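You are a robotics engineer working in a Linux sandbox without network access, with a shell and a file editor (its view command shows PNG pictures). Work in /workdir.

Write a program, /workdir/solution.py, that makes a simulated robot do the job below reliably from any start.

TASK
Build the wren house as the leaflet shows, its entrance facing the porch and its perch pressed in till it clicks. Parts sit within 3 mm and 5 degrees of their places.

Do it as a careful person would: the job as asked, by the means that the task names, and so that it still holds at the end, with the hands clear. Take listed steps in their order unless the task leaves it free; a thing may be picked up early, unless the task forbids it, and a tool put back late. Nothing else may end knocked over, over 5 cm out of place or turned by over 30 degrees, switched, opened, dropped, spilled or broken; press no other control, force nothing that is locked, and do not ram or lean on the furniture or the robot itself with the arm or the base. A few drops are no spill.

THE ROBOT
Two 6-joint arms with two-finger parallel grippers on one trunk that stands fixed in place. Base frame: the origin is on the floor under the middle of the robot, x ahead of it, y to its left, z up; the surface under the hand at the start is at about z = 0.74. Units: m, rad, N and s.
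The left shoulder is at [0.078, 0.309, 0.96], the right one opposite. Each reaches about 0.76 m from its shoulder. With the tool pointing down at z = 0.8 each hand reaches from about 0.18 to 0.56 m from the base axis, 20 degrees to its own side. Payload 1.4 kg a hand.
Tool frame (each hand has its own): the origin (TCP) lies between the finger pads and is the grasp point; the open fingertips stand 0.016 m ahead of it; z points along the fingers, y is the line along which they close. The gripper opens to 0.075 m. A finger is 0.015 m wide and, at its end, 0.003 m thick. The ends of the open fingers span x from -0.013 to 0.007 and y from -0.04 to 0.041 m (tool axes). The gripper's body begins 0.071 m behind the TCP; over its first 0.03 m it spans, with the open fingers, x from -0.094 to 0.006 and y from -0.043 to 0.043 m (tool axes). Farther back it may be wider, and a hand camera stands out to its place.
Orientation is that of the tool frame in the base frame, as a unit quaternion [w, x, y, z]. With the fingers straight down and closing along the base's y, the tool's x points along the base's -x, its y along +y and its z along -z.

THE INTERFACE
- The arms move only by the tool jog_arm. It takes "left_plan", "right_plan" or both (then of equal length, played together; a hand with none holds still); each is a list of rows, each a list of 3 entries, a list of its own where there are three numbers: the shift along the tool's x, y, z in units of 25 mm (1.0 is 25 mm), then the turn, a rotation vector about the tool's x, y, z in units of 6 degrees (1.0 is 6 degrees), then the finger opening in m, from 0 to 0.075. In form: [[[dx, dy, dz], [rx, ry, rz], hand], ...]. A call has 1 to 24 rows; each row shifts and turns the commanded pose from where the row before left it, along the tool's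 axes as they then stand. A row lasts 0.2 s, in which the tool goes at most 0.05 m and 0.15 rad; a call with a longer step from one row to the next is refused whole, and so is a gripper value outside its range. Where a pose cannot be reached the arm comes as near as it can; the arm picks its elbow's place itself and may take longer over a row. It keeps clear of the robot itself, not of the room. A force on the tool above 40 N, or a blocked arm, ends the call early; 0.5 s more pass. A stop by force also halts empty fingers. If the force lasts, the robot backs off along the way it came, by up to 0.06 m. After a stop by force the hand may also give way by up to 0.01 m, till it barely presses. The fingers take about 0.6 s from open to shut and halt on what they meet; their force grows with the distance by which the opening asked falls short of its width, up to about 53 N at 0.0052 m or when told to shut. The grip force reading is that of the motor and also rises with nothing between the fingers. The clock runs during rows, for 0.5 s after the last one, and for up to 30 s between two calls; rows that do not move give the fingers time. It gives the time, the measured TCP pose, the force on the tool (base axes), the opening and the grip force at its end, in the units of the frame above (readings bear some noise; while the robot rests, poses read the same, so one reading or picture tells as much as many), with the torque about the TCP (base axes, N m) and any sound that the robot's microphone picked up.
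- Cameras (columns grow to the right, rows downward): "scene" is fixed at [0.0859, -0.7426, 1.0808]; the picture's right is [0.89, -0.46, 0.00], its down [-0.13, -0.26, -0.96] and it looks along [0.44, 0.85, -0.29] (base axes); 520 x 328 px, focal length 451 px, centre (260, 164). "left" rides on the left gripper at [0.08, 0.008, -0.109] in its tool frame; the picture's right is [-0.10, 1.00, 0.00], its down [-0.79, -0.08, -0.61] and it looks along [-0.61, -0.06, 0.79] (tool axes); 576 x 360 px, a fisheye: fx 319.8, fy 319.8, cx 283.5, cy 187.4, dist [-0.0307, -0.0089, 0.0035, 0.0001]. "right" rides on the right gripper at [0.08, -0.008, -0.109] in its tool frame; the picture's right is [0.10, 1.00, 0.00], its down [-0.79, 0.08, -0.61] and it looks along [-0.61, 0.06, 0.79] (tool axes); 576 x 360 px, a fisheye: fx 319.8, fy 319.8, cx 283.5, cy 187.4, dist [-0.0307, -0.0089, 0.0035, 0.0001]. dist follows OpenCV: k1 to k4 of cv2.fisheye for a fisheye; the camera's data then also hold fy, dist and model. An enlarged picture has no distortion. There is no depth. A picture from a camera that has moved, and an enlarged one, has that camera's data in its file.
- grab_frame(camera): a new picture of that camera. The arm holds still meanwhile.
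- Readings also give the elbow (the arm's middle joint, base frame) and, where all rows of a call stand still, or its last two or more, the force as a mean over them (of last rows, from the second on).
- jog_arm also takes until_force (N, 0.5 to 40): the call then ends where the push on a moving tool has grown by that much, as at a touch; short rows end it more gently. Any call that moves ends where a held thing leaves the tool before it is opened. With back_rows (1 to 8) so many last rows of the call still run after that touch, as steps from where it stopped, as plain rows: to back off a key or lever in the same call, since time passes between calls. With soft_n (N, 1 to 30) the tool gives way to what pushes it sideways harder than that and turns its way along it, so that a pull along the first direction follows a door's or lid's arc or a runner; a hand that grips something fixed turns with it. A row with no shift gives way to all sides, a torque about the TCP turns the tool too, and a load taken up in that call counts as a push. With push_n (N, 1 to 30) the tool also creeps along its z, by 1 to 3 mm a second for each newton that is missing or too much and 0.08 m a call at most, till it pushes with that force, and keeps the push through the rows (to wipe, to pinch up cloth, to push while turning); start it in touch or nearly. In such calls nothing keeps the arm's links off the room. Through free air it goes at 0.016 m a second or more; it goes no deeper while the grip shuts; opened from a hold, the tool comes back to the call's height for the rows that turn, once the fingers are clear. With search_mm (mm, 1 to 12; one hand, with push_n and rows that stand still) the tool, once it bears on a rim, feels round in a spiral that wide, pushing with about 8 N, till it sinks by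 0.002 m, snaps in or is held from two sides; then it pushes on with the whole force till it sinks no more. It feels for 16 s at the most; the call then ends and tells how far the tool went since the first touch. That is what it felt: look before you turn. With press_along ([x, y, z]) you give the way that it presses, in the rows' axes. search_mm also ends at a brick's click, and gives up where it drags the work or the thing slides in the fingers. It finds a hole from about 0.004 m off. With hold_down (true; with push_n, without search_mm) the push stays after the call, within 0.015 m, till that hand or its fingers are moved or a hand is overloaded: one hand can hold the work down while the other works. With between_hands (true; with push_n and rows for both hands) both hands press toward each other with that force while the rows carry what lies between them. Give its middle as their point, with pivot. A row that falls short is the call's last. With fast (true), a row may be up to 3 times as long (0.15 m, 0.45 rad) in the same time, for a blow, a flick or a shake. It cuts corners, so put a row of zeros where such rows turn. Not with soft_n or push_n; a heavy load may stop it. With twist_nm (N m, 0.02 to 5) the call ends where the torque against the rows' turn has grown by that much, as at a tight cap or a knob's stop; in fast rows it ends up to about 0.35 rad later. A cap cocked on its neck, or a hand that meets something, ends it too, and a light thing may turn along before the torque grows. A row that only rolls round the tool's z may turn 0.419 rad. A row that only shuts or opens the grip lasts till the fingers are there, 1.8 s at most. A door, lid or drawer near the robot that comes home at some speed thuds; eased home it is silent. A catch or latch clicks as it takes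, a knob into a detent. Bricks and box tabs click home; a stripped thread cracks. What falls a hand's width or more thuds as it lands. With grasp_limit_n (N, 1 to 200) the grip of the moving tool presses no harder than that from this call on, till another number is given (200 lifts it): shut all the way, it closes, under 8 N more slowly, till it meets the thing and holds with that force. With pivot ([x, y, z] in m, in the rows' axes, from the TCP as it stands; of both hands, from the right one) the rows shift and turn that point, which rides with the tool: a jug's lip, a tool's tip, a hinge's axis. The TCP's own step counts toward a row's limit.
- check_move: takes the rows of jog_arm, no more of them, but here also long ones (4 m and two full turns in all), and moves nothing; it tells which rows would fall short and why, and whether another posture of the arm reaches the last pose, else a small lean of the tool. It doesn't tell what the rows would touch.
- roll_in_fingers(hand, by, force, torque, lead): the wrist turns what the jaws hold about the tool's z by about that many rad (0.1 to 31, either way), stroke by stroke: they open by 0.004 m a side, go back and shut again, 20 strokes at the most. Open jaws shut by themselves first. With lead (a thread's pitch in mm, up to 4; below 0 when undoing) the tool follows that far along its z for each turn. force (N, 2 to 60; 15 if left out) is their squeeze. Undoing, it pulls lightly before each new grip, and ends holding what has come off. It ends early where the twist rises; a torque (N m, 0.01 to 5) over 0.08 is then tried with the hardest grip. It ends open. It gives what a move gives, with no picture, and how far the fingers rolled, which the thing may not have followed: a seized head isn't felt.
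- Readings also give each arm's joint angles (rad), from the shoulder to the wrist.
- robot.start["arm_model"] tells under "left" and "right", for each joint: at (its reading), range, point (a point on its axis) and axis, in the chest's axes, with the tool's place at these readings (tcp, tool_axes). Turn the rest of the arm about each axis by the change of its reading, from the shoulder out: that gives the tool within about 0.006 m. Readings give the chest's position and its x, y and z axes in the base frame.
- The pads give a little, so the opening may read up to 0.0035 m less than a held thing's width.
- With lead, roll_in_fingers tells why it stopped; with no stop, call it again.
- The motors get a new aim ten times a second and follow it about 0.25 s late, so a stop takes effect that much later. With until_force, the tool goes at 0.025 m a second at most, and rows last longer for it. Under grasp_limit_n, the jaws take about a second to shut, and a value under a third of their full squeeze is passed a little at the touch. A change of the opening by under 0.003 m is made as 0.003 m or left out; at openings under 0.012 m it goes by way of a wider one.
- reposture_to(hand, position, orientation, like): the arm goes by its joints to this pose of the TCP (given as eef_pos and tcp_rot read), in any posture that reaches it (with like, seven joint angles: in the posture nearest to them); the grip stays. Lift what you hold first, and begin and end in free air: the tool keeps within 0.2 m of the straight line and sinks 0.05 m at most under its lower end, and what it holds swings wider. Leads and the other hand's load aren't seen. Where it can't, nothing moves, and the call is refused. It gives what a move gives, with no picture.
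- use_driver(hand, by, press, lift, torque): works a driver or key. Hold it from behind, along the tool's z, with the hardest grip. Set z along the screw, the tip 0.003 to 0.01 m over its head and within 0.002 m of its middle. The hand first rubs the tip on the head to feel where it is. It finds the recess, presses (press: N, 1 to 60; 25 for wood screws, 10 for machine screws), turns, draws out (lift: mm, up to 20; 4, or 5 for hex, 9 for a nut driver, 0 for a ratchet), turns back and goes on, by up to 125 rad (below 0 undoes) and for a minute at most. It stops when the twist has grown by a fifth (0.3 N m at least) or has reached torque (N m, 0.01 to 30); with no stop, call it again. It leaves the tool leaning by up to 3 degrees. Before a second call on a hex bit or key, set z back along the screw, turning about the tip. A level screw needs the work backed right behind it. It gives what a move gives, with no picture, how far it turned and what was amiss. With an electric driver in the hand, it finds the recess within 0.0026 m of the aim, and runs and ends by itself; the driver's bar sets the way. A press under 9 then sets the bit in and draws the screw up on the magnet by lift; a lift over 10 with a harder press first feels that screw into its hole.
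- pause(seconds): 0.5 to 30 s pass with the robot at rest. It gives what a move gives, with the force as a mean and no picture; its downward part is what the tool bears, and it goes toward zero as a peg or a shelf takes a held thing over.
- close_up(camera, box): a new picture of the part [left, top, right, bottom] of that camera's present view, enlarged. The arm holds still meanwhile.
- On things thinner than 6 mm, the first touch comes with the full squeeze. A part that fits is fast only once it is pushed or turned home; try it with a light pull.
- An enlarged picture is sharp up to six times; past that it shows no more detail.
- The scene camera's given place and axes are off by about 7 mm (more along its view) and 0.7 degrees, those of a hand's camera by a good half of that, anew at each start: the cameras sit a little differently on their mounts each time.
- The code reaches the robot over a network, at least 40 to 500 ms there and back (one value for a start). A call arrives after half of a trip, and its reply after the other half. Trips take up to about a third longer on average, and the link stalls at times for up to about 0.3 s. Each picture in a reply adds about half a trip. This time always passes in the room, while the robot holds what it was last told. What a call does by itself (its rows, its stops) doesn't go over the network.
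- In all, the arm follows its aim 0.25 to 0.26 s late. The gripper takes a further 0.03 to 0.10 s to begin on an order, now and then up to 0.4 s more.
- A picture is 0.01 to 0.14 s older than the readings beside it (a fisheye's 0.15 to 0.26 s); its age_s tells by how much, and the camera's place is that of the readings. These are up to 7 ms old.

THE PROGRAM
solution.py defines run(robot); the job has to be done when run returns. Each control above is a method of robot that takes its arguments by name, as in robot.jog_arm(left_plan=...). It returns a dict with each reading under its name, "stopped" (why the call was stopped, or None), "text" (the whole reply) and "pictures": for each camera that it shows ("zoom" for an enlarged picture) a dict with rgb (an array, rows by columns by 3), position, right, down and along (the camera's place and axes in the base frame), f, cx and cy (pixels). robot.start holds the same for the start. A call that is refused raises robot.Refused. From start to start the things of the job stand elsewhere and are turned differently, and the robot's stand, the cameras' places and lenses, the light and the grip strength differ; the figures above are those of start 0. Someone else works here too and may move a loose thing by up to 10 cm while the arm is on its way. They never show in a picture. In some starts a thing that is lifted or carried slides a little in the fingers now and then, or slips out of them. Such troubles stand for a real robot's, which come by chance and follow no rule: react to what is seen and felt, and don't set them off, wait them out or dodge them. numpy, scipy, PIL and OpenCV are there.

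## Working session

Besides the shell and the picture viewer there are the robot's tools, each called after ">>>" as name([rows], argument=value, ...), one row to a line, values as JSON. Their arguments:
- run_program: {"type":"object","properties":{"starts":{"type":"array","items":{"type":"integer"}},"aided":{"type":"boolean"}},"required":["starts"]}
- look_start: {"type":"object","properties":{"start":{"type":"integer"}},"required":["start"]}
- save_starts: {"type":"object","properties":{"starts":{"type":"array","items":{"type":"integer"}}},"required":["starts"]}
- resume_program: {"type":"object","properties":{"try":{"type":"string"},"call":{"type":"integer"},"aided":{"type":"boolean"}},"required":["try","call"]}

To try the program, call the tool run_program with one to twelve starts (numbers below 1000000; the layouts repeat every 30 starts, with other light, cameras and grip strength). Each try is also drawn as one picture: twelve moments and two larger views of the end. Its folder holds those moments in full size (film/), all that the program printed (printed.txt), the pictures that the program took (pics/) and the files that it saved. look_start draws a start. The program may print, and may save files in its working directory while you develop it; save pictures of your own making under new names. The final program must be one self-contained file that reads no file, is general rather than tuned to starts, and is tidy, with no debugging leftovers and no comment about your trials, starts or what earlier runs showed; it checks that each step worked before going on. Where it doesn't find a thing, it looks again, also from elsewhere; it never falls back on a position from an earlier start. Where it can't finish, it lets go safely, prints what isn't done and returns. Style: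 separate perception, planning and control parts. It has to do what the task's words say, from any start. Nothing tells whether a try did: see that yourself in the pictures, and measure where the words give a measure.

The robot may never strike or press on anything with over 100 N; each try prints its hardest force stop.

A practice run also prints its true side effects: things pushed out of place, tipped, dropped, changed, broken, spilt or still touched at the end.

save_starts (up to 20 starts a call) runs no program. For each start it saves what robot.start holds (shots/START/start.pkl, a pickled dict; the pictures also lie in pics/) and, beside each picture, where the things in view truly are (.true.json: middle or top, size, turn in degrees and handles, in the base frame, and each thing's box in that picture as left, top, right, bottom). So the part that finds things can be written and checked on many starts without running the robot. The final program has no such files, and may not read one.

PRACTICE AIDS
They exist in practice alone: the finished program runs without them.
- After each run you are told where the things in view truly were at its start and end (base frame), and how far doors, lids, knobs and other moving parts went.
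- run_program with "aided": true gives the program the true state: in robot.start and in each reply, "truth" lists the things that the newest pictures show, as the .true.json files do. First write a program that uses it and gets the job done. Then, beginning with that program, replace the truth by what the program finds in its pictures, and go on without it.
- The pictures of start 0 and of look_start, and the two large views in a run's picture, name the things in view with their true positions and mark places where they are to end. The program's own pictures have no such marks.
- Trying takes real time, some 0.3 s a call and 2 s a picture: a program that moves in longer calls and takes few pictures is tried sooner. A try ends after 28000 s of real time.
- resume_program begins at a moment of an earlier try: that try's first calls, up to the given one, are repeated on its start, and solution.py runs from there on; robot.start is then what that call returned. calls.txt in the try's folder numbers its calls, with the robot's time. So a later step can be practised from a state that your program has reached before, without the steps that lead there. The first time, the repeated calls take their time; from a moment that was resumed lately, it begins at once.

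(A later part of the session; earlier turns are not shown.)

>>> run_program(starts=[283,302,303,306,308,310,311,314,319,322,325,327])

```text
start 283: the program ran to its end; ended at 506 s after 307 calls; force stops 0; side effects: none; picture: runs/049_start283/film.png
truly, at the start (base frame, m): wren house floor middle [0.306, 0.092, 0.749], turned 50.0 degrees; plain gable middle [0.447, 0.375, 0.828], turned -93.0 degrees; entrance gable middle [0.377, 0.379, 0.828], turned -93.0 degrees; wren house wall middle [0.302, 0.384, 0.803], turned -93.0 degrees; roof panel middle [0.393, -0.119, 0.759], turned 57.0 degrees; wren house wall middle [0.232, 0.388, 0.803], turned -93.0 degrees; roof panel middle [0.419, -0.306, 0.759], turned 68.0 degrees; ridge beam middle [0.234, -0.128, 0.758], turned 172.0 degrees; perch middle [0.267, -0.302, 0.755], turned 58.0 degrees; roof parts board middle [0.338, -0.206, 0.751], turned -94.0 degrees; slotted wall board middle [0.337, 0.382, 0.752], turned -93.0 degrees; wren house leaflet middle [0.636, 0.046, 0.873], turned -95.0 degrees
truly, at the end (base frame, m): wren house floor middle [0.315, 0.066, 0.749], turned 32.0 degrees; plain gable middle [0.282, 0.121, 0.821], turned -148.0 degrees; entrance gable middle [0.334, 0.037, 0.821], turned 32.0 degrees; wren house wall middle [0.35, 0.105, 0.796], turned 122.0 degrees; roof panel middle [0.351, 0.106, 0.868], turned 32.0 degrees; wren house wall middle [0.265, 0.053, 0.796], turned 122.0 degrees; roof panel middle [0.264, 0.052, 0.868], turned -148.0 degrees; ridge beam middle [0.308, 0.08, 0.892], turned -148.0 degrees; perch middle [0.344, 0.021, 0.794], turned -148.0 degrees; slotted wall board middle [0.337, 0.382, 0.752], turned -93.0 degrees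; roof parts board middle [0.338, -0.206, 0.751], turned -94.0 degrees

start 302: the program ran to its end; ended at 627 s after 363 calls; force stops 0; side effects: none; picture: runs/049_start302/film.png
truly, at the start (base frame, m): wren house floor middle [0.368, 0.057, 0.749], turned 31.0 degrees; plain gable middle [0.448, 0.349, 0.828], turned -82.0 degrees; entrance gable middle [0.379, 0.34, 0.828], turned -82.0 degrees; wren house wall middle [0.305, 0.329, 0.803], turned -82.0 degrees; roof panel middle [0.374, -0.161, 0.759], turned 82.0 degrees; wren house wall middle [0.235, 0.319, 0.803], turned -82.0 degrees; roof panel middle [0.409, -0.286, 0.759], turned -106.0 degrees; ridge beam middle [0.244, -0.185, 0.758], turned -1.0 degrees; perch middle [0.237, -0.3, 0.776], turned 89.0 degrees; roof parts board middle [0.343, -0.222, 0.751], turned -91.0 degrees; slotted wall board middle [0.339, 0.334, 0.752], turned -82.0 degrees; wren house leaflet middle [0.652, -0.03, 0.873], turned -78.0 degrees
truly, at the end (base frame, m): wren house floor middle [0.37, 0.053, 0.749], turned 30.0 degrees; plain gable middle [0.337, 0.108, 0.821], turned 30.0 degrees; entrance gable middle [0.388, 0.023, 0.821], turned 30.0 degrees; wren house wall middle [0.32, 0.04, 0.796], turned -60.0 degrees; roof panel middle [0.407, 0.092, 0.868], turned 31.0 degrees; roof panel middle [0.318, 0.04, 0.868], turned -149.0 degrees; ridge beam middle [0.363, 0.066, 0.892], turned 31.0 degrees; perch middle [0.398, 0.007, 0.794], turned 31.0 degrees; slotted wall board middle [0.339, 0.334, 0.752], turned -82.0 degrees; roof parts board middle [0.343, -0.222, 0.751], turned -91.0 degrees
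the roof panel slipped out of the fingers
the roof panel slipped out of the fingers
the ridge beam slipped out of the fingers
the ridge beam is not seen where it should be

start 303: the program ran to its end; ended at 453 s after 320 calls; force stops 0; side effects: none; picture: runs/049_start303/film.png
truly, at the start (base frame, m): wren house floor middle [0.53, 0.018, 0.749], turned 85.0 degrees; plain gable middle [0.602, 0.29, 0.828], turned -90.0 degrees; entrance gable middle [0.532, 0.29, 0.828], turned -90.0 degrees; wren house wall middle [0.457, 0.29, 0.803], turned -90.0 degrees; roof panel middle [0.533, -0.181, 0.759], turned -10.0 degrees; wren house wall middle [0.387, 0.29, 0.803], turned -90.0 degrees; roof panel middle [0.515, -0.367, 0.759], turned -63.0 degrees; ridge beam middle [0.395, -0.249, 0.758], turned -1.0 degrees; perch middle [0.462, -0.187, 0.755], turned -44.0 degrees; roof parts board middle [0.494, -0.286, 0.751], turned -91.0 degrees; slotted wall board middle [0.492, 0.29, 0.752], turned -90.0 degrees
truly, at the end (base frame, m): wren house floor middle [0.433, 0.05, 0.749], turned 148.0 degrees; plain gable middle [0.399, -0.005, 0.821], turned 148.0 degrees; entrance gable middle [0.451, 0.079, 0.821], turned 148.0 degrees; wren house wall middle [0.383, 0.064, 0.796], turned 58.0 degrees; roof panel middle [0.382, 0.064, 0.868], turned 148.0 degrees; roof panel middle [0.469, 0.01, 0.868], turned -32.0 degrees; ridge beam middle [0.425, 0.037, 0.892], turned -31.0 degrees; perch middle [0.461, 0.095, 0.794], turned 148.0 degrees; slotted wall board middle [0.492, 0.29, 0.752], turned -90.0 degrees; roof parts board middle [0.494, -0.286, 0.751], turned -91.0 degrees

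start 306: the program ran to its end; ended at 457 s after 305 calls; force stops 0; side effects: none; picture: runs/049_start306/film.png
truly, at the start (base frame, m): wren house floor middle [0.525, 0.112, 0.749], turned 14.0 degrees; plain gable middle [0.601, 0.359, 0.828], turned -83.0 degrees; entrance gable middle [0.532, 0.351, 0.828], turned -83.0 degrees; wren house wall middle [0.457, 0.342, 0.803], turned -83.0 degrees; roof panel middle [0.559, -0.081, 0.759], turned 77.0 degrees; wren house wall middle [0.388, 0.334, 0.803], turned -83.0 degrees; roof panel middle [0.519, -0.242, 0.759], turned -93.0 degrees; ridge beam middle [0.39, -0.085, 0.758], turned -141.0 degrees; perch middle [0.5, -0.172, 0.755], turned 100.0 degrees; slotted wall board middle [0.492, 0.346, 0.752], turned -83.0 degrees; roof parts board middle [0.467, -0.178, 0.751], turned -93.0 degrees
truly, at the end (base frame, m): wren house floor middle [0.434, 0.088, 0.749], turned 29.0 degrees; plain gable middle [0.403, 0.144, 0.821], turned -151.0 degrees; entrance gable middle [0.451, 0.058, 0.821], turned 29.0 degrees; roof panel middle [0.472, 0.126, 0.868], turned 29.0 degrees; wren house wall middle [0.383, 0.077, 0.796], turned 119.0 degrees; roof panel middle [0.382, 0.076, 0.868], turned -151.0 degrees; ridge beam middle [0.427, 0.101, 0.892], turned -150.0 degrees; perch middle [0.46, 0.041, 0.794], turned 31.0 degrees; slotted wall board middle [0.492, 0.346, 0.752], turned -83.0 degrees; roof parts board middle [0.467, -0.178, 0.751], turned -93.0 degrees

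start 308: the program ran to its end; ended at 527 s after 330 calls; force stops 0; side effects: none; picture: runs/049_start308/film.png
truly, at the start (base frame, m): wren house floor middle [0.439, 0.061, 0.749], turned -158.0 degrees; plain gable middle [0.552, 0.29, 0.828], turned -90.0 degrees; entrance gable middle [0.482, 0.29, 0.828], turned -90.0 degrees; wren house wall middle [0.407, 0.29, 0.803], turned -90.0 degrees; roof panel middle [0.48, -0.215, 0.759], turned 17.0 degrees; wren house wall middle [0.337, 0.29, 0.803], turned -90.0 degrees; roof panel middle [0.485, -0.365, 0.759], turned -96.0 degrees; ridge beam middle [0.341, -0.254, 0.758], turned -6.0 degrees; perch middle [0.376, -0.351, 0.755], turned 5.0 degrees; roof parts board middle [0.436, -0.299, 0.751], turned -96.0 degrees; slotted wall board middle [0.442, 0.29, 0.752], turned -90.0 degrees
truly, at the end (base frame, m): wren house floor middle [0.373, 0.02, 0.749], turned 165.0 degrees; plain gable middle [0.357, -0.042, 0.821], turned 165.0 degrees; entrance gable middle [0.382, 0.054, 0.821], turned 165.0 degrees; wren house wall middle [0.321, 0.018, 0.796], turned -105.0 degrees; roof panel middle [0.419, -0.007, 0.868], turned -15.0 degrees; roof panel middle [0.32, 0.019, 0.868], turned 165.0 degrees; ridge beam middle [0.369, 0.006, 0.892], turned -14.0 degrees; perch middle [0.387, 0.072, 0.794], turned -15.0 degrees; roof parts board middle [0.436, -0.299, 0.751], turned -96.0 degrees; slotted wall board middle [0.442, 0.29, 0.752], turned -90.0 degrees
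the perch is not seen where it should be

start 310: the program ran to its end; ended at 641 s after 409 calls; force stops 0; side effects: none; picture: runs/049_start310/film.png
truly, at the start (base frame, m): wren house floor middle [0.462, 0.196, 0.749], turned 26.0 degrees; plain gable middle [0.602, 0.44, 0.828], turned -90.0 degrees; entrance gable middle [0.532, 0.44, 0.828], turned -90.0 degrees; wren house wall middle [0.457, 0.44, 0.803], turned -90.0 degrees; roof panel middle [0.527, -0.02, 0.759], turned -20.0 degrees; wren house wall middle [0.387, 0.44, 0.803], turned -90.0 degrees; roof panel middle [0.568, -0.177, 0.759], turned 78.0 degrees; ridge beam middle [0.408, -0.065, 0.758], turned -3.0 degrees; perch middle [0.394, -0.225, 0.755], turned 89.0 degrees; slotted wall board middle [0.492, 0.44, 0.752], turned -90.0 degrees
truly, at the end (base frame, m): wren house floor middle [0.464, 0.196, 0.749], turned 25.0 degrees; plain gable middle [0.437, 0.254, 0.821], turned -155.0 degrees; entrance gable middle [0.479, 0.165, 0.821], turned 25.0 degrees; wren house wall middle [0.503, 0.231, 0.796], turned 115.0 degrees; roof panel middle [0.504, 0.231, 0.868], turned 25.0 degrees; wren house wall middle [0.412, 0.188, 0.796], turned 115.0 degrees; roof panel middle [0.411, 0.188, 0.868], turned -155.0 degrees; ridge beam middle [0.458, 0.21, 0.892], turned 25.0 degrees; perch middle [0.487, 0.148, 0.794], turned -155.0 degrees; slotted wall board middle [0.492, 0.44, 0.752], turned -90.0 degrees
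the perch is not seen where it should be
the perch is not seen where it should be
the perch is not to be found

start 311: the program ran to its end; ended at 500 s after 322 calls; force stops 0; side effects: none; picture: runs/049_start311/film.png
truly, at the start (base frame, m): wren house floor middle [0.451, 0.011, 0.749], turned -80.0 degrees; plain gable middle [0.55, 0.325, 0.828], turned -90.0 degrees; entrance gable middle [0.48, 0.324, 0.828], turned -90.0 degrees; wren house wall middle [0.405, 0.324, 0.803], turned -90.0 degrees; roof panel middle [0.487, -0.216, 0.759], turned -89.0 degrees; wren house wall middle [0.335, 0.323, 0.803], turned -90.0 degrees; roof panel middle [0.511, -0.355, 0.759], turned 156.0 degrees; ridge beam middle [0.334, -0.216, 0.758], turned -156.0 degrees; perch middle [0.365, -0.377, 0.755], turned 104.0 degrees; roof parts board middle [0.433, -0.276, 0.751], turned -89.0 degrees; slotted wall board middle [0.44, 0.324, 0.752], turned -90.0 degrees
truly, at the end (base frame, m): wren house floor middle [0.384, 0.015, 0.749], turned 151.0 degrees; plain gable middle [0.353, -0.042, 0.821], turned 151.0 degrees; entrance gable middle [0.401, 0.045, 0.821], turned 151.0 degrees; roof panel middle [0.422, -0.023, 0.868], turned -29.0 degrees; roof panel middle [0.332, 0.026, 0.868], turned 151.0 degrees; ridge beam middle [0.377, 0.002, 0.892], turned -29.0 degrees; slotted wall board middle [0.44, 0.324, 0.752], turned -90.0 degrees; roof parts board middle [0.433, -0.276, 0.751], turned -89.0 degrees

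start 314: the program ran to its end; ended at 455 s after 297 calls; force stops 0; side effects: none; picture: runs/049_start314/film.png
truly, at the start (base frame, m): wren house floor middle [0.475, 0.039, 0.749], turned -149.0 degrees; plain gable middle [0.548, 0.347, 0.828], turned -90.0 degrees; entrance gable middle [0.478, 0.347, 0.828], turned -90.0 degrees; wren house wall middle [0.403, 0.347, 0.803], turned -90.0 degrees; roof panel middle [0.483, -0.153, 0.759], turned -86.0 degrees; wren house wall middle [0.333, 0.347, 0.803], turned -90.0 degrees; roof panel middle [0.473, -0.307, 0.759], turned 79.0 degrees; ridge beam middle [0.354, -0.191, 0.758], turned -2.0 degrees; perch middle [0.423, -0.229, 0.755], turned 53.0 degrees; slotted wall board middle [0.438, 0.347, 0.752], turned -90.0 degrees; roof parts board middle [0.452, -0.23, 0.751], turned -92.0 degrees
truly, at the end (base frame, m): wren house floor middle [0.377, 0.093, 0.749], turned 46.0 degrees; plain gable middle [0.331, 0.138, 0.821], turned 46.0 degrees; entrance gable middle [0.402, 0.07, 0.821], turned 46.0 degrees; roof panel middle [0.402, 0.141, 0.868], turned 46.0 degrees; wren house wall middle [0.332, 0.068, 0.796], turned 136.0 degrees; roof panel middle [0.331, 0.067, 0.868], turned -134.0 degrees; ridge beam middle [0.367, 0.104, 0.892], turned 47.0 degrees; perch middle [0.416, 0.057, 0.794], turned -134.0 degrees; slotted wall board middle [0.438, 0.347, 0.752], turned -90.0 degrees; roof parts board middle [0.452, -0.23, 0.751], turned -92.0 degrees

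start 319: the program ran to its end; ended at 417 s after 268 calls; force stops 0; side effects: none; picture: runs/049_start319/film.png
truly, at the start (base frame, m): wren house floor middle [0.402, 0.089, 0.749], turned 37.0 degrees; plain gable middle [0.499, 0.335, 0.828], turned -96.0 degrees; entrance gable middle [0.429, 0.342, 0.828], turned -96.0 degrees; wren house wall middle [0.355, 0.349, 0.803], turned -96.0 degrees; roof panel middle [0.406, -0.126, 0.759], turned -123.0 degrees; wren house wall middle [0.285, 0.356, 0.803], turned -96.0 degrees; roof panel middle [0.444, -0.316, 0.759], turned -26.0 degrees; ridge beam middle [0.291, -0.203, 0.758], turned 6.0 degrees; perch middle [0.298, -0.318, 0.776], turned 96.0 degrees; roof parts board middle [0.394, -0.228, 0.751], turned -84.0 degrees; slotted wall board middle [0.389, 0.346, 0.752], turned -96.0 degrees
truly, at the end (base frame, m): wren house floor middle [0.403, 0.09, 0.749], turned 37.0 degrees; plain gable middle [0.365, 0.142, 0.821], turned 37.0 degrees; entrance gable middle [0.424, 0.063, 0.821], turned 37.0 degrees; wren house wall middle [0.435, 0.132, 0.796], turned 127.0 degrees; roof panel middle [0.436, 0.133, 0.868], turned 37.0 degrees; wren house wall middle [0.355, 0.073, 0.796], turned 127.0 degrees; roof panel middle [0.353, 0.072, 0.868], turned -143.0 degrees; ridge beam middle [0.395, 0.103, 0.892], turned 38.0 degrees; perch middle [0.436, 0.048, 0.794], turned -143.0 degrees; slotted wall board middle [0.389, 0.346, 0.752], turned -96.0 degrees; roof parts board middle [0.394, -0.228, 0.751], turned -84.0 degrees

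start 322: the program ran to its end; ended at 455 s after 279 calls; force stops 0; side effects: none; picture: runs/049_start322/film.png
truly, at the start (base frame, m): wren house floor middle [0.443, 0.167, 0.749], turned 19.0 degrees; plain gable middle [0.599, 0.418, 0.828], turned -88.0 degrees; entrance gable middle [0.529, 0.416, 0.828], turned -88.0 degrees; wren house wall middle [0.454, 0.414, 0.803], turned -88.0 degrees; roof panel middle [0.551, -0.063, 0.759], turned -88.0 degrees; wren house wall middle [0.384, 0.412, 0.803], turned -88.0 degrees; roof panel middle [0.592, -0.227, 0.759], turned 53.0 degrees; ridge beam middle [0.423, -0.049, 0.758], turned 14.0 degrees; perch middle [0.45, -0.22, 0.755], turned 20.0 degrees; slotted wall board middle [0.489, 0.415, 0.752], turned -88.0 degrees; roof parts board middle [0.498, -0.124, 0.751], turned -88.0 degrees
truly, at the end (base frame, m): wren house floor middle [0.446, 0.167, 0.749], turned 19.0 degrees; plain gable middle [0.425, 0.227, 0.821], turned -161.0 degrees; entrance gable middle [0.458, 0.134, 0.821], turned 19.0 degrees; wren house wall middle [0.488, 0.197, 0.796], turned 109.0 degrees; roof panel middle [0.49, 0.198, 0.868], turned 20.0 degrees; wren house wall middle [0.394, 0.164, 0.796], turned 109.0 degrees; roof panel middle [0.393, 0.163, 0.868], turned -160.0 degrees; ridge beam middle [0.441, 0.181, 0.892], turned 20.0 degrees; perch middle [0.464, 0.116, 0.794], turned -161.0 degrees; slotted wall board middle [0.489, 0.415, 0.752], turned -88.0 degrees
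the ridge beam is not seen where it should be

start 325: the program ran to its end; ended at 522 s after 295 calls; force stops 0; side effects: none; picture: runs/049_start325/film.png
truly, at the start (base frame, m): wren house floor middle [0.29, 0.136, 0.749], turned 89.0 degrees; plain gable middle [0.452, 0.39, 0.828], turned -90.0 degrees; entrance gable middle [0.382, 0.39, 0.828], turned -90.0 degrees; wren house wall middle [0.307, 0.39, 0.803], turned -90.0 degrees; roof panel middle [0.397, -0.111, 0.759], turned -90.0 degrees; wren house wall middle [0.237, 0.39, 0.803], turned -90.0 degrees; roof panel middle [0.366, -0.231, 0.759], turned -108.0 degrees; ridge beam middle [0.242, -0.135, 0.758], turned 0.0 degrees; perch middle [0.27, -0.242, 0.755], turned 11.0 degrees; slotted wall board middle [0.342, 0.39, 0.752], turned -90.0 degrees; roof parts board middle [0.342, -0.17, 0.751], turned -90.0 degrees
truly, at the end (base frame, m): wren house floor middle [0.301, 0.138, 0.749], turned 178.0 degrees; plain gable middle [0.299, 0.074, 0.821], turned 178.0 degrees; entrance gable middle [0.303, 0.173, 0.821], turned 178.0 degrees; wren house wall middle [0.251, 0.125, 0.796], turned 88.0 degrees; roof panel middle [0.352, 0.122, 0.868], turned -2.0 degrees; roof panel middle [0.25, 0.125, 0.868], turned 178.0 degrees; ridge beam middle [0.301, 0.124, 0.892], turned -2.0 degrees; perch middle [0.303, 0.192, 0.794], turned -2.0 degrees; slotted wall board middle [0.342, 0.39, 0.752], turned -90.0 degrees; roof parts board middle [0.342, -0.17, 0.751], turned -90.0 degrees
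the perch is not seen where it should be

start 327: the program ran to its end; ended at 512 s after 322 calls; force stops 0; side effects: none; picture: runs/049_start327/film.png
truly, at the start (base frame, m): wren house floor middle [0.456, -0.004, 0.749], turned 10.0 degrees; plain gable middle [0.551, 0.284, 0.828], turned -94.0 degrees; entrance gable middle [0.481, 0.29, 0.828], turned -94.0 degrees; wren house wall middle [0.406, 0.295, 0.803], turned -94.0 degrees; roof panel middle [0.388, -0.186, 0.759], turned 100.0 degrees; wren house wall middle [0.336, 0.301, 0.803], turned -94.0 degrees; roof panel middle [0.545, -0.359, 0.759], turned 123.0 degrees; ridge beam middle [0.353, -0.316, 0.758], turned -81.0 degrees; perch middle [0.385, -0.365, 0.755], turned -123.0 degrees; roof parts board middle [0.449, -0.282, 0.751], turned -87.0 degrees; slotted wall board middle [0.441, 0.293, 0.752], turned -94.0 degrees
truly, at the end (base frame, m): wren house floor middle [0.357, -0.041, 0.749], turned 14.0 degrees; plain gable middle [0.342, 0.022, 0.821], turned 14.0 degrees; entrance gable middle [0.366, -0.074, 0.821], turned 14.0 degrees; wren house wall middle [0.402, -0.014, 0.796], turned 104.0 degrees; roof panel middle [0.404, -0.013, 0.868], turned 14.0 degrees; wren house wall middle [0.305, -0.039, 0.796], turned 104.0 degrees; roof panel middle [0.304, -0.039, 0.868], turned -166.0 degrees; ridge beam middle [0.354, -0.026, 0.892], turned 15.0 degrees; perch middle [0.371, -0.092, 0.794], turned -166.0 degrees; slotted wall board middle [0.441, 0.293, 0.752], turned -94.0 degrees; roof parts board middle [0.449, -0.282, 0.751], turned -87.0 degrees
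the roof panel slipped out of the fingers
```

```bash
cd /workdir; python dev/s.py 049 0 | cut -c1-220; tail -30 runs/049_start311/log.txt | cut -c1-150
```

```text
049_start283  pla(0.5,0.1) wal(0.6,0.3) wal(0.2,0.4) ent(0.9,0.2) roo(0.7,0.4) laydown roo(1.5,0.1) rid(0.5,0.1) <snap> perx2(2.1,0.3) | 495.8 #305 WITHDRAW
049_start302  pla(0.6,0.1) wal(0.4,0.2) wal(0.5,0.2) entx2(0.2,0.2) roo(0.8,0.4)
  296.4 #174 WITHDRAW !! the roof panel slipped out of the fingers
  
  320.1 #186 DELIVER !! the roof panel slipped out of the fingers
   laydown roox2(1.5,0.2)
  449.6 #260 WITHDRAW !! the ridge beam slipped out of the fingers
  
  452.6 #264 TAKE !! the ridge beam is not seen where it should be
   rid(0.4,0.1) <snap> perx2(2.5,0.6) | 616.7 #361 WITHDRAW
049_start303  pla(0.9,0.2) wal(0.6,0.3) walx2(0.2,0.0) ent(0.5,0.1) roo(0.6,0.3) roo(1.1,0.2) rid(0.6,0.1) laydown <snap> perx2(1.0,0.4) | 443.9 #318 WITHDRAW
049_start306  pla(0.4,0.3) wal(0.4,0.2) wal(0.5,0.3) entx2(0.7,0.1) roo(0.7,0.0) roo(1.2,0.1) rid(1.0,0.1) laydown <snap> perx2(1.1,0.5) | 446.8 #303 WITHDRAW
049_start308  pla(0.7,0.1) wal(0.8,0.3) wal(0.3,0.1) ent(0.3,0.4) roo(1.2,0.2) roo(1.4,0.2) rid(0.8,0.2) laydown
  367.4 #238 TAKE !! the perch is not seen where it should be
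   laydown <snap> perx2(1.1,0.3) | 517.0 #328 WITHDRAW
049_start310  pla(1.1,0.4) wal(0.3,0.3) walx6(0.1,0.3) ent(0.7,0.1) roo(1.1,0.3) roo(0.9,0.1) rid(0.2,0.2)
  345.1 #256 TAKE !! the perch is not seen where it should be
  
  378.9 #277 TAKE !! the perch is not seen where it should be
  
  396.9 #282 FIND !! the perch is not to be found
   laydown <snap> perx2(0.3,1.0) | 631.1 #407 WITHDRAW
049_start311  pla(0.4,0.2) walx2(0.3,0.1) wal(0.5,0.2) ent(0.5,0.2) roo(1.1,0.2) roo(1.0,0.3) rid(0.6,0.3) laydown <snap> perx2(1.0,0.5) | 490.6 #320 WITHDRAW
049_start314  pla(0.7,0.4) wal(0.9,0.2) wal(0.4,0.2) ent(0.5,0.1) roo(1.1,0.2) roo(1.9,0.3) rid(0.5,0.4) <snap> perx2(2.0,0.6) | 445.8 #295 WITHDRAW
049_start319  pla(0.7,0.1) walx2(0.5,0.2) wal(0.5,0.2) ent(0.1,0.3) roo(0.5,0.3) roo(1.4,0.5) rid(0.6,0.1) <snap> perx2(1.1,0.7) | 406.9 #266 WITHDRAW
049_start322  pla(0.8,0.2) wal(0.3,0.2) wal(0.5,0.2) ent(0.4,0.2) roo(0.7,0.4) roo(1.5,0.3)
  314.2 #191 TAKE !! the ridge beam is not seen where it should be
   rid(0.4,0.4) <snap> perx2(0.5,1.0) | 444.7 #277 WITHDRAW
049_start325  pla(0.4,0.1) wal(0.3,0.3) wal(0.5,0.3) ent(0.2,0.1) roo(0.6,0.1) roo(1.1,0.1) rid(1.0,0.2)
  372.3 #213 TAKE !! the perch is not seen where it should be
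   laydown <snap> perx2(0.4,0.2) | 510.4 #293 WITHDRAW
049_start327  pla(0.3,0.3) wal(0.5,0.1) wal(0.2,0.3) ent(0.3,0.4)
  266.2 #158 DELIVER !! the roof panel slipped out of the fingers
   roo(0.5,0.1) roo(1.5,0.1) rid(0.4,0.3) laydown <snap> perx2(1.2,0.2) | 500.9 #320 WITHDRAW
       l p[405.8  68.1 807.5] lag[ 1.7  0.2  1.1  0.4 -0.2 -0. ] F[ 3.   9.9 -1.2] gap 10.4   
       r p[343.6 -59.7 804.4] lag[-1.1 -0.4  0.9 -0.  -0.2 -0.5] F[-4.2 -9.6  0.8] gap 0.0   
       l p[407.9  69.2 806.6] lag[-2.4 -0.6  0.4 -0.2 -1.1 -0.2] F[2.1 2.7 0.6] gap 10.4   
       r p[340.5 -59.7 802.8] lag[ 2.8 -2.1 -0.5  0.2  0.3  0.5] F[ 0.8 -0.3  0.5] gap 0.0   
         v102r sight floor ok 0.82/395 [ 0.8 -2.7 -0.1 -0.  -0.   0.5] s1
         v103l sight floor ok 0.81/114 [ 0.4  2.4 -0.2  0.  -0.1 -0.2] s15
         v104l sight floor ok 0.94/32 [-0.1  0.3  0.2  0.   0.   0. ] s4
   => depth 7.8 of 9 offsets [-1.2  1.2 -0.8]
       l p[407.8  68.6 805.8] lag[ 1.  -0.5  1.2  0.1  0.1  0.1] F[-0.8  2.3  3. ] gap 10.4   
 480.8 #312 PUSH perch 
       l p[406.7  67.2 806.4] lag[ 1.8 -0.1  0.2  0.5  0.7  0.2] F[4.6 9.9 2.3] gap 10.4   
       r p[341.2 -59.8 803.2] lag[-1.2  1.   1.1  0.3  0.1  0.1] F[-5.3 -8.5 -0.9] gap 0.0   
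       l p[404.7  65.  806.7] lag[ 2.8  0.4  0.8 -0.1  0.4 -0.1] F[ 8.5 22.4  6.3] gap 10.4   heard: snap
       r p[342.7 -59.2 803.6] lag[-1.   1.   0.9 -0.1 -0.4 -0.6] F[-11.1 -20.6  -0.4] gap 0.0   heard: snap
       l p[407.7  66.6 806.5] lag[-3.  -1.5 -0.4  0.1 -1.3  0. ] F[1.  4.8 0.7] gap 10.4   
       r p[338.1 -60.3 799.3] lag[ 3.4 -5.4 -0.4  0.9  0.4  0.8] F[-0.9 -2.4  1.6] gap 0.0   
         v105r sight floor ok 0.82/395 [-0.7  0.3  0.2 -0.   0.  -0.1] s0
         v106l sight floor ok 0.80/114 [ 0.1  1.8 -0.3 -0.  -0.1 -0.3] s20
         v107l sight floor ok 0.83/29 [-0.2  0.3  0.1  0.  -0.  -0. ] s2
 485.9 #318 RELEASE perch
       l p[408.4  67.4 806.5] lag[-0.6 -0.8  0.1  0.3 -0.2  0. ] F[0.2 0.4 0.2] gap 24.5   
   => placed perch [-0.4  1.  -0.4  0.5  0.1  0.2]
 488.9 #319 FINISH 
 488.9 #319 WITHDRAW left
       l p[398.5  85.4 835.2] lag[ 4.7  0.3  0.8 -0.3  1.4 -0.2] F[ 0.8 -0.6 -0.1] gap 24.5   
 490.6 #320 WITHDRAW right
       r p[330.3 -76.7 820.1] lag[-1.5  7.2  1.6 -1.5 -0.2  0.2] F[-0.1  0.  -1.6] gap 0.0   
       l p[ 245.7  409.8 1004.1] lag[-0.7  0.   0.8  0.8 -0.2  0. ] F[ 0.4 -1.1 -0.9] gap 24.5   
       r p[ 248.6 -410.8 1005. ] lag[-3.1 -1.   0.2  0.2 -0.  -0.2] F[ 0.2  1.  -1. ] gap 0.0   
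errors {'left': array([-0.2,  0.1, -0.3, -0.9, -2.2, -1.1,  0. ,  0. ,  0.1,  0.6,  1.2,  0. ]), 'right': array([-1. ,  0.1, -0. ,  1.2, -1.9,  4.5,  
```

View /workdir/runs/049_start311/film.png

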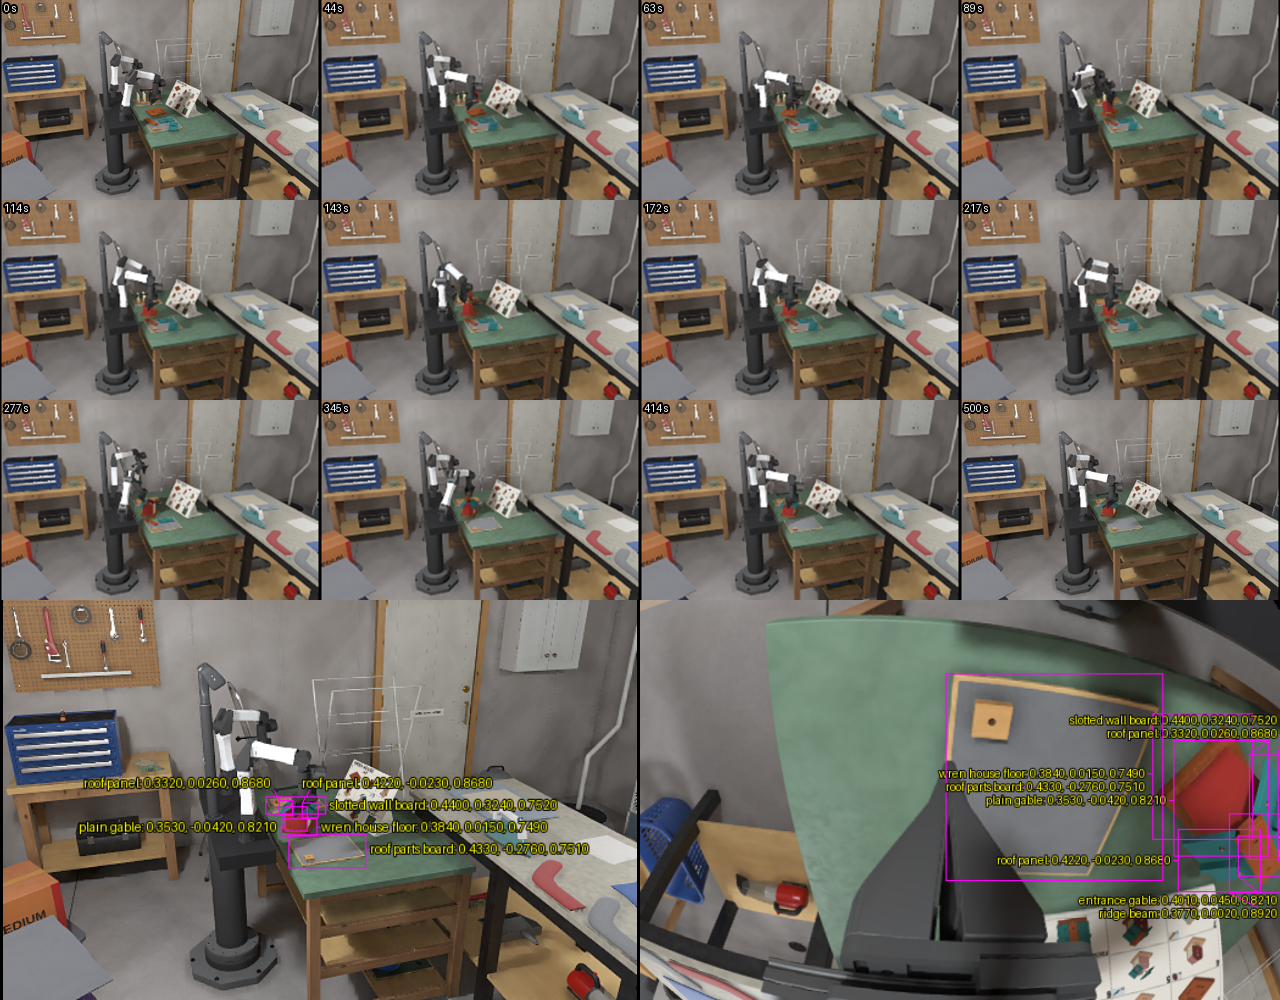

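```bash
cd /workdir; ls; ls src dev | head -100; wc -l src/*.py; diff -r src dev/src_049 && echo same
```

```text
dev
mont.py
pics
runs
shots
solution.py
src
start0
dev:
DROP.off
KEEP
__pycache__
allplan.sh
an1.py
an2.py
an3.py
an4.py
an_share.py
calib.py
calib2.py
corpus.py
dbg.py
draw.py
ed.py
exp1.py
exp_drag.py
exp_scoop.py
exp_stir.py
explore.py
fing.py
fing2.py
hooks.py
jumps.py
kerr.py
kerr2.py
kin.py
layouts.pkl
m.py
mkexp.sh
mock.py
mock2.py
parts0.py
plot.py
press.py
resume_part.py
rp.py
s.py
shapes.py
snaps.py
src_022
src_030
src_031
src_035
src_040
src_041
src_049
src_049pre
study.py
t.py
t1.py
t2.py
t3.py
t_guard.py
t_k.py
t_lag.py
t_p2.py
t_perch.py
t_plan.py
t_share.py
t_stock.py
t_survey.py
t_survey2.py
t_survey3.py
t_x.py
takes.py
top.py
vis.py

src:
__pycache__
a_geometry.py
b_parts.py
build.py
c_vision.py
d_scene.py
e_reach.py
f_plan.py
g_control.py
h_job.py
   116 src/a_geometry.py
   283 src/b_parts.py
     6 src/build.py
   360 src/c_vision.py
   477 src/d_scene.py
   261 src/e_reach.py
   644 src/f_plan.py
   214 src/g_control.py
   502 src/h_job.py
  2863 total
same
```

```bash
cd /workdir/src; python build.py ../solution.py; cd ..; tail -30 solution.py; wc -l solution.py; grep -n "open(\|pickle\|import " solution.py; cat src/build.py
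```

```text
2856 lines
    def add_part(self):
        """Takes steps till one more part is in its place; tells whether that came about."""
        count, self.steps = len(self.left_to_do()), 0
        while self.steps < self.STEPS_PER_PART:
            self.steps += 1
            if not self.attempt(self.step):
                self.free_hands()
            if len(self.left_to_do()) < count:
                return True
        return False

    def finish(self):
        """Lays down what is still held and takes the hands away."""
        for part in self.scene.parts:
            if part.held:
                self.attempt(self.set_aside, part)
        self.free_hands()
        for hand in HANDS + HANDS:
            self.attempt(self.park, hand)

    def build(self):
        done = all(self.add_part() for _ in LEAFLET_ORDER)
        if not done:
            names = ", ".join(shape.name for shape in self.left_to_do())
            print(f"Not in place: {names}. Last setback: {self.setback}.")
        self.finish()


def run(robot):
    Builder(robot).build()
2856 solution.py
1:import re
2:from contextlib import contextmanager
3:from dataclasses import dataclass, replace
4:from functools import lru_cache
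5:from itertools import permutations, product, takewhile
7:import cv2
8:import numpy as np
9:from scipy.ndimage import gaussian_filter1d
10:from scipy.sparse.csgraph import dijkstra
11:from scipy.spatial import ConvexHull
12:from scipy.spatial.distance import cdist
13:from scipy.spatial.transform import Rotation
"""Joins the modules into one file: python build.py OUT [dev]"""
import glob, re, sys
parts=[re.sub(r'^from [a-z]_\w+ import \*\n','',open(f).read(),flags=re.M).strip('\n') for f in sorted(glob.glob('/workdir/src/[a-z]_*.py'))]
text='\n\n\n'.join(parts)+'\n'
if 'dev' in sys.argv[2:]: text+='\n\nimport sys; sys.path.insert(0,"/workdir/dev"); import hooks; run = hooks.wrap(globals())\n'
open(sys.argv[1],'w').write(text); print(text.count('\n'),'lines')
```

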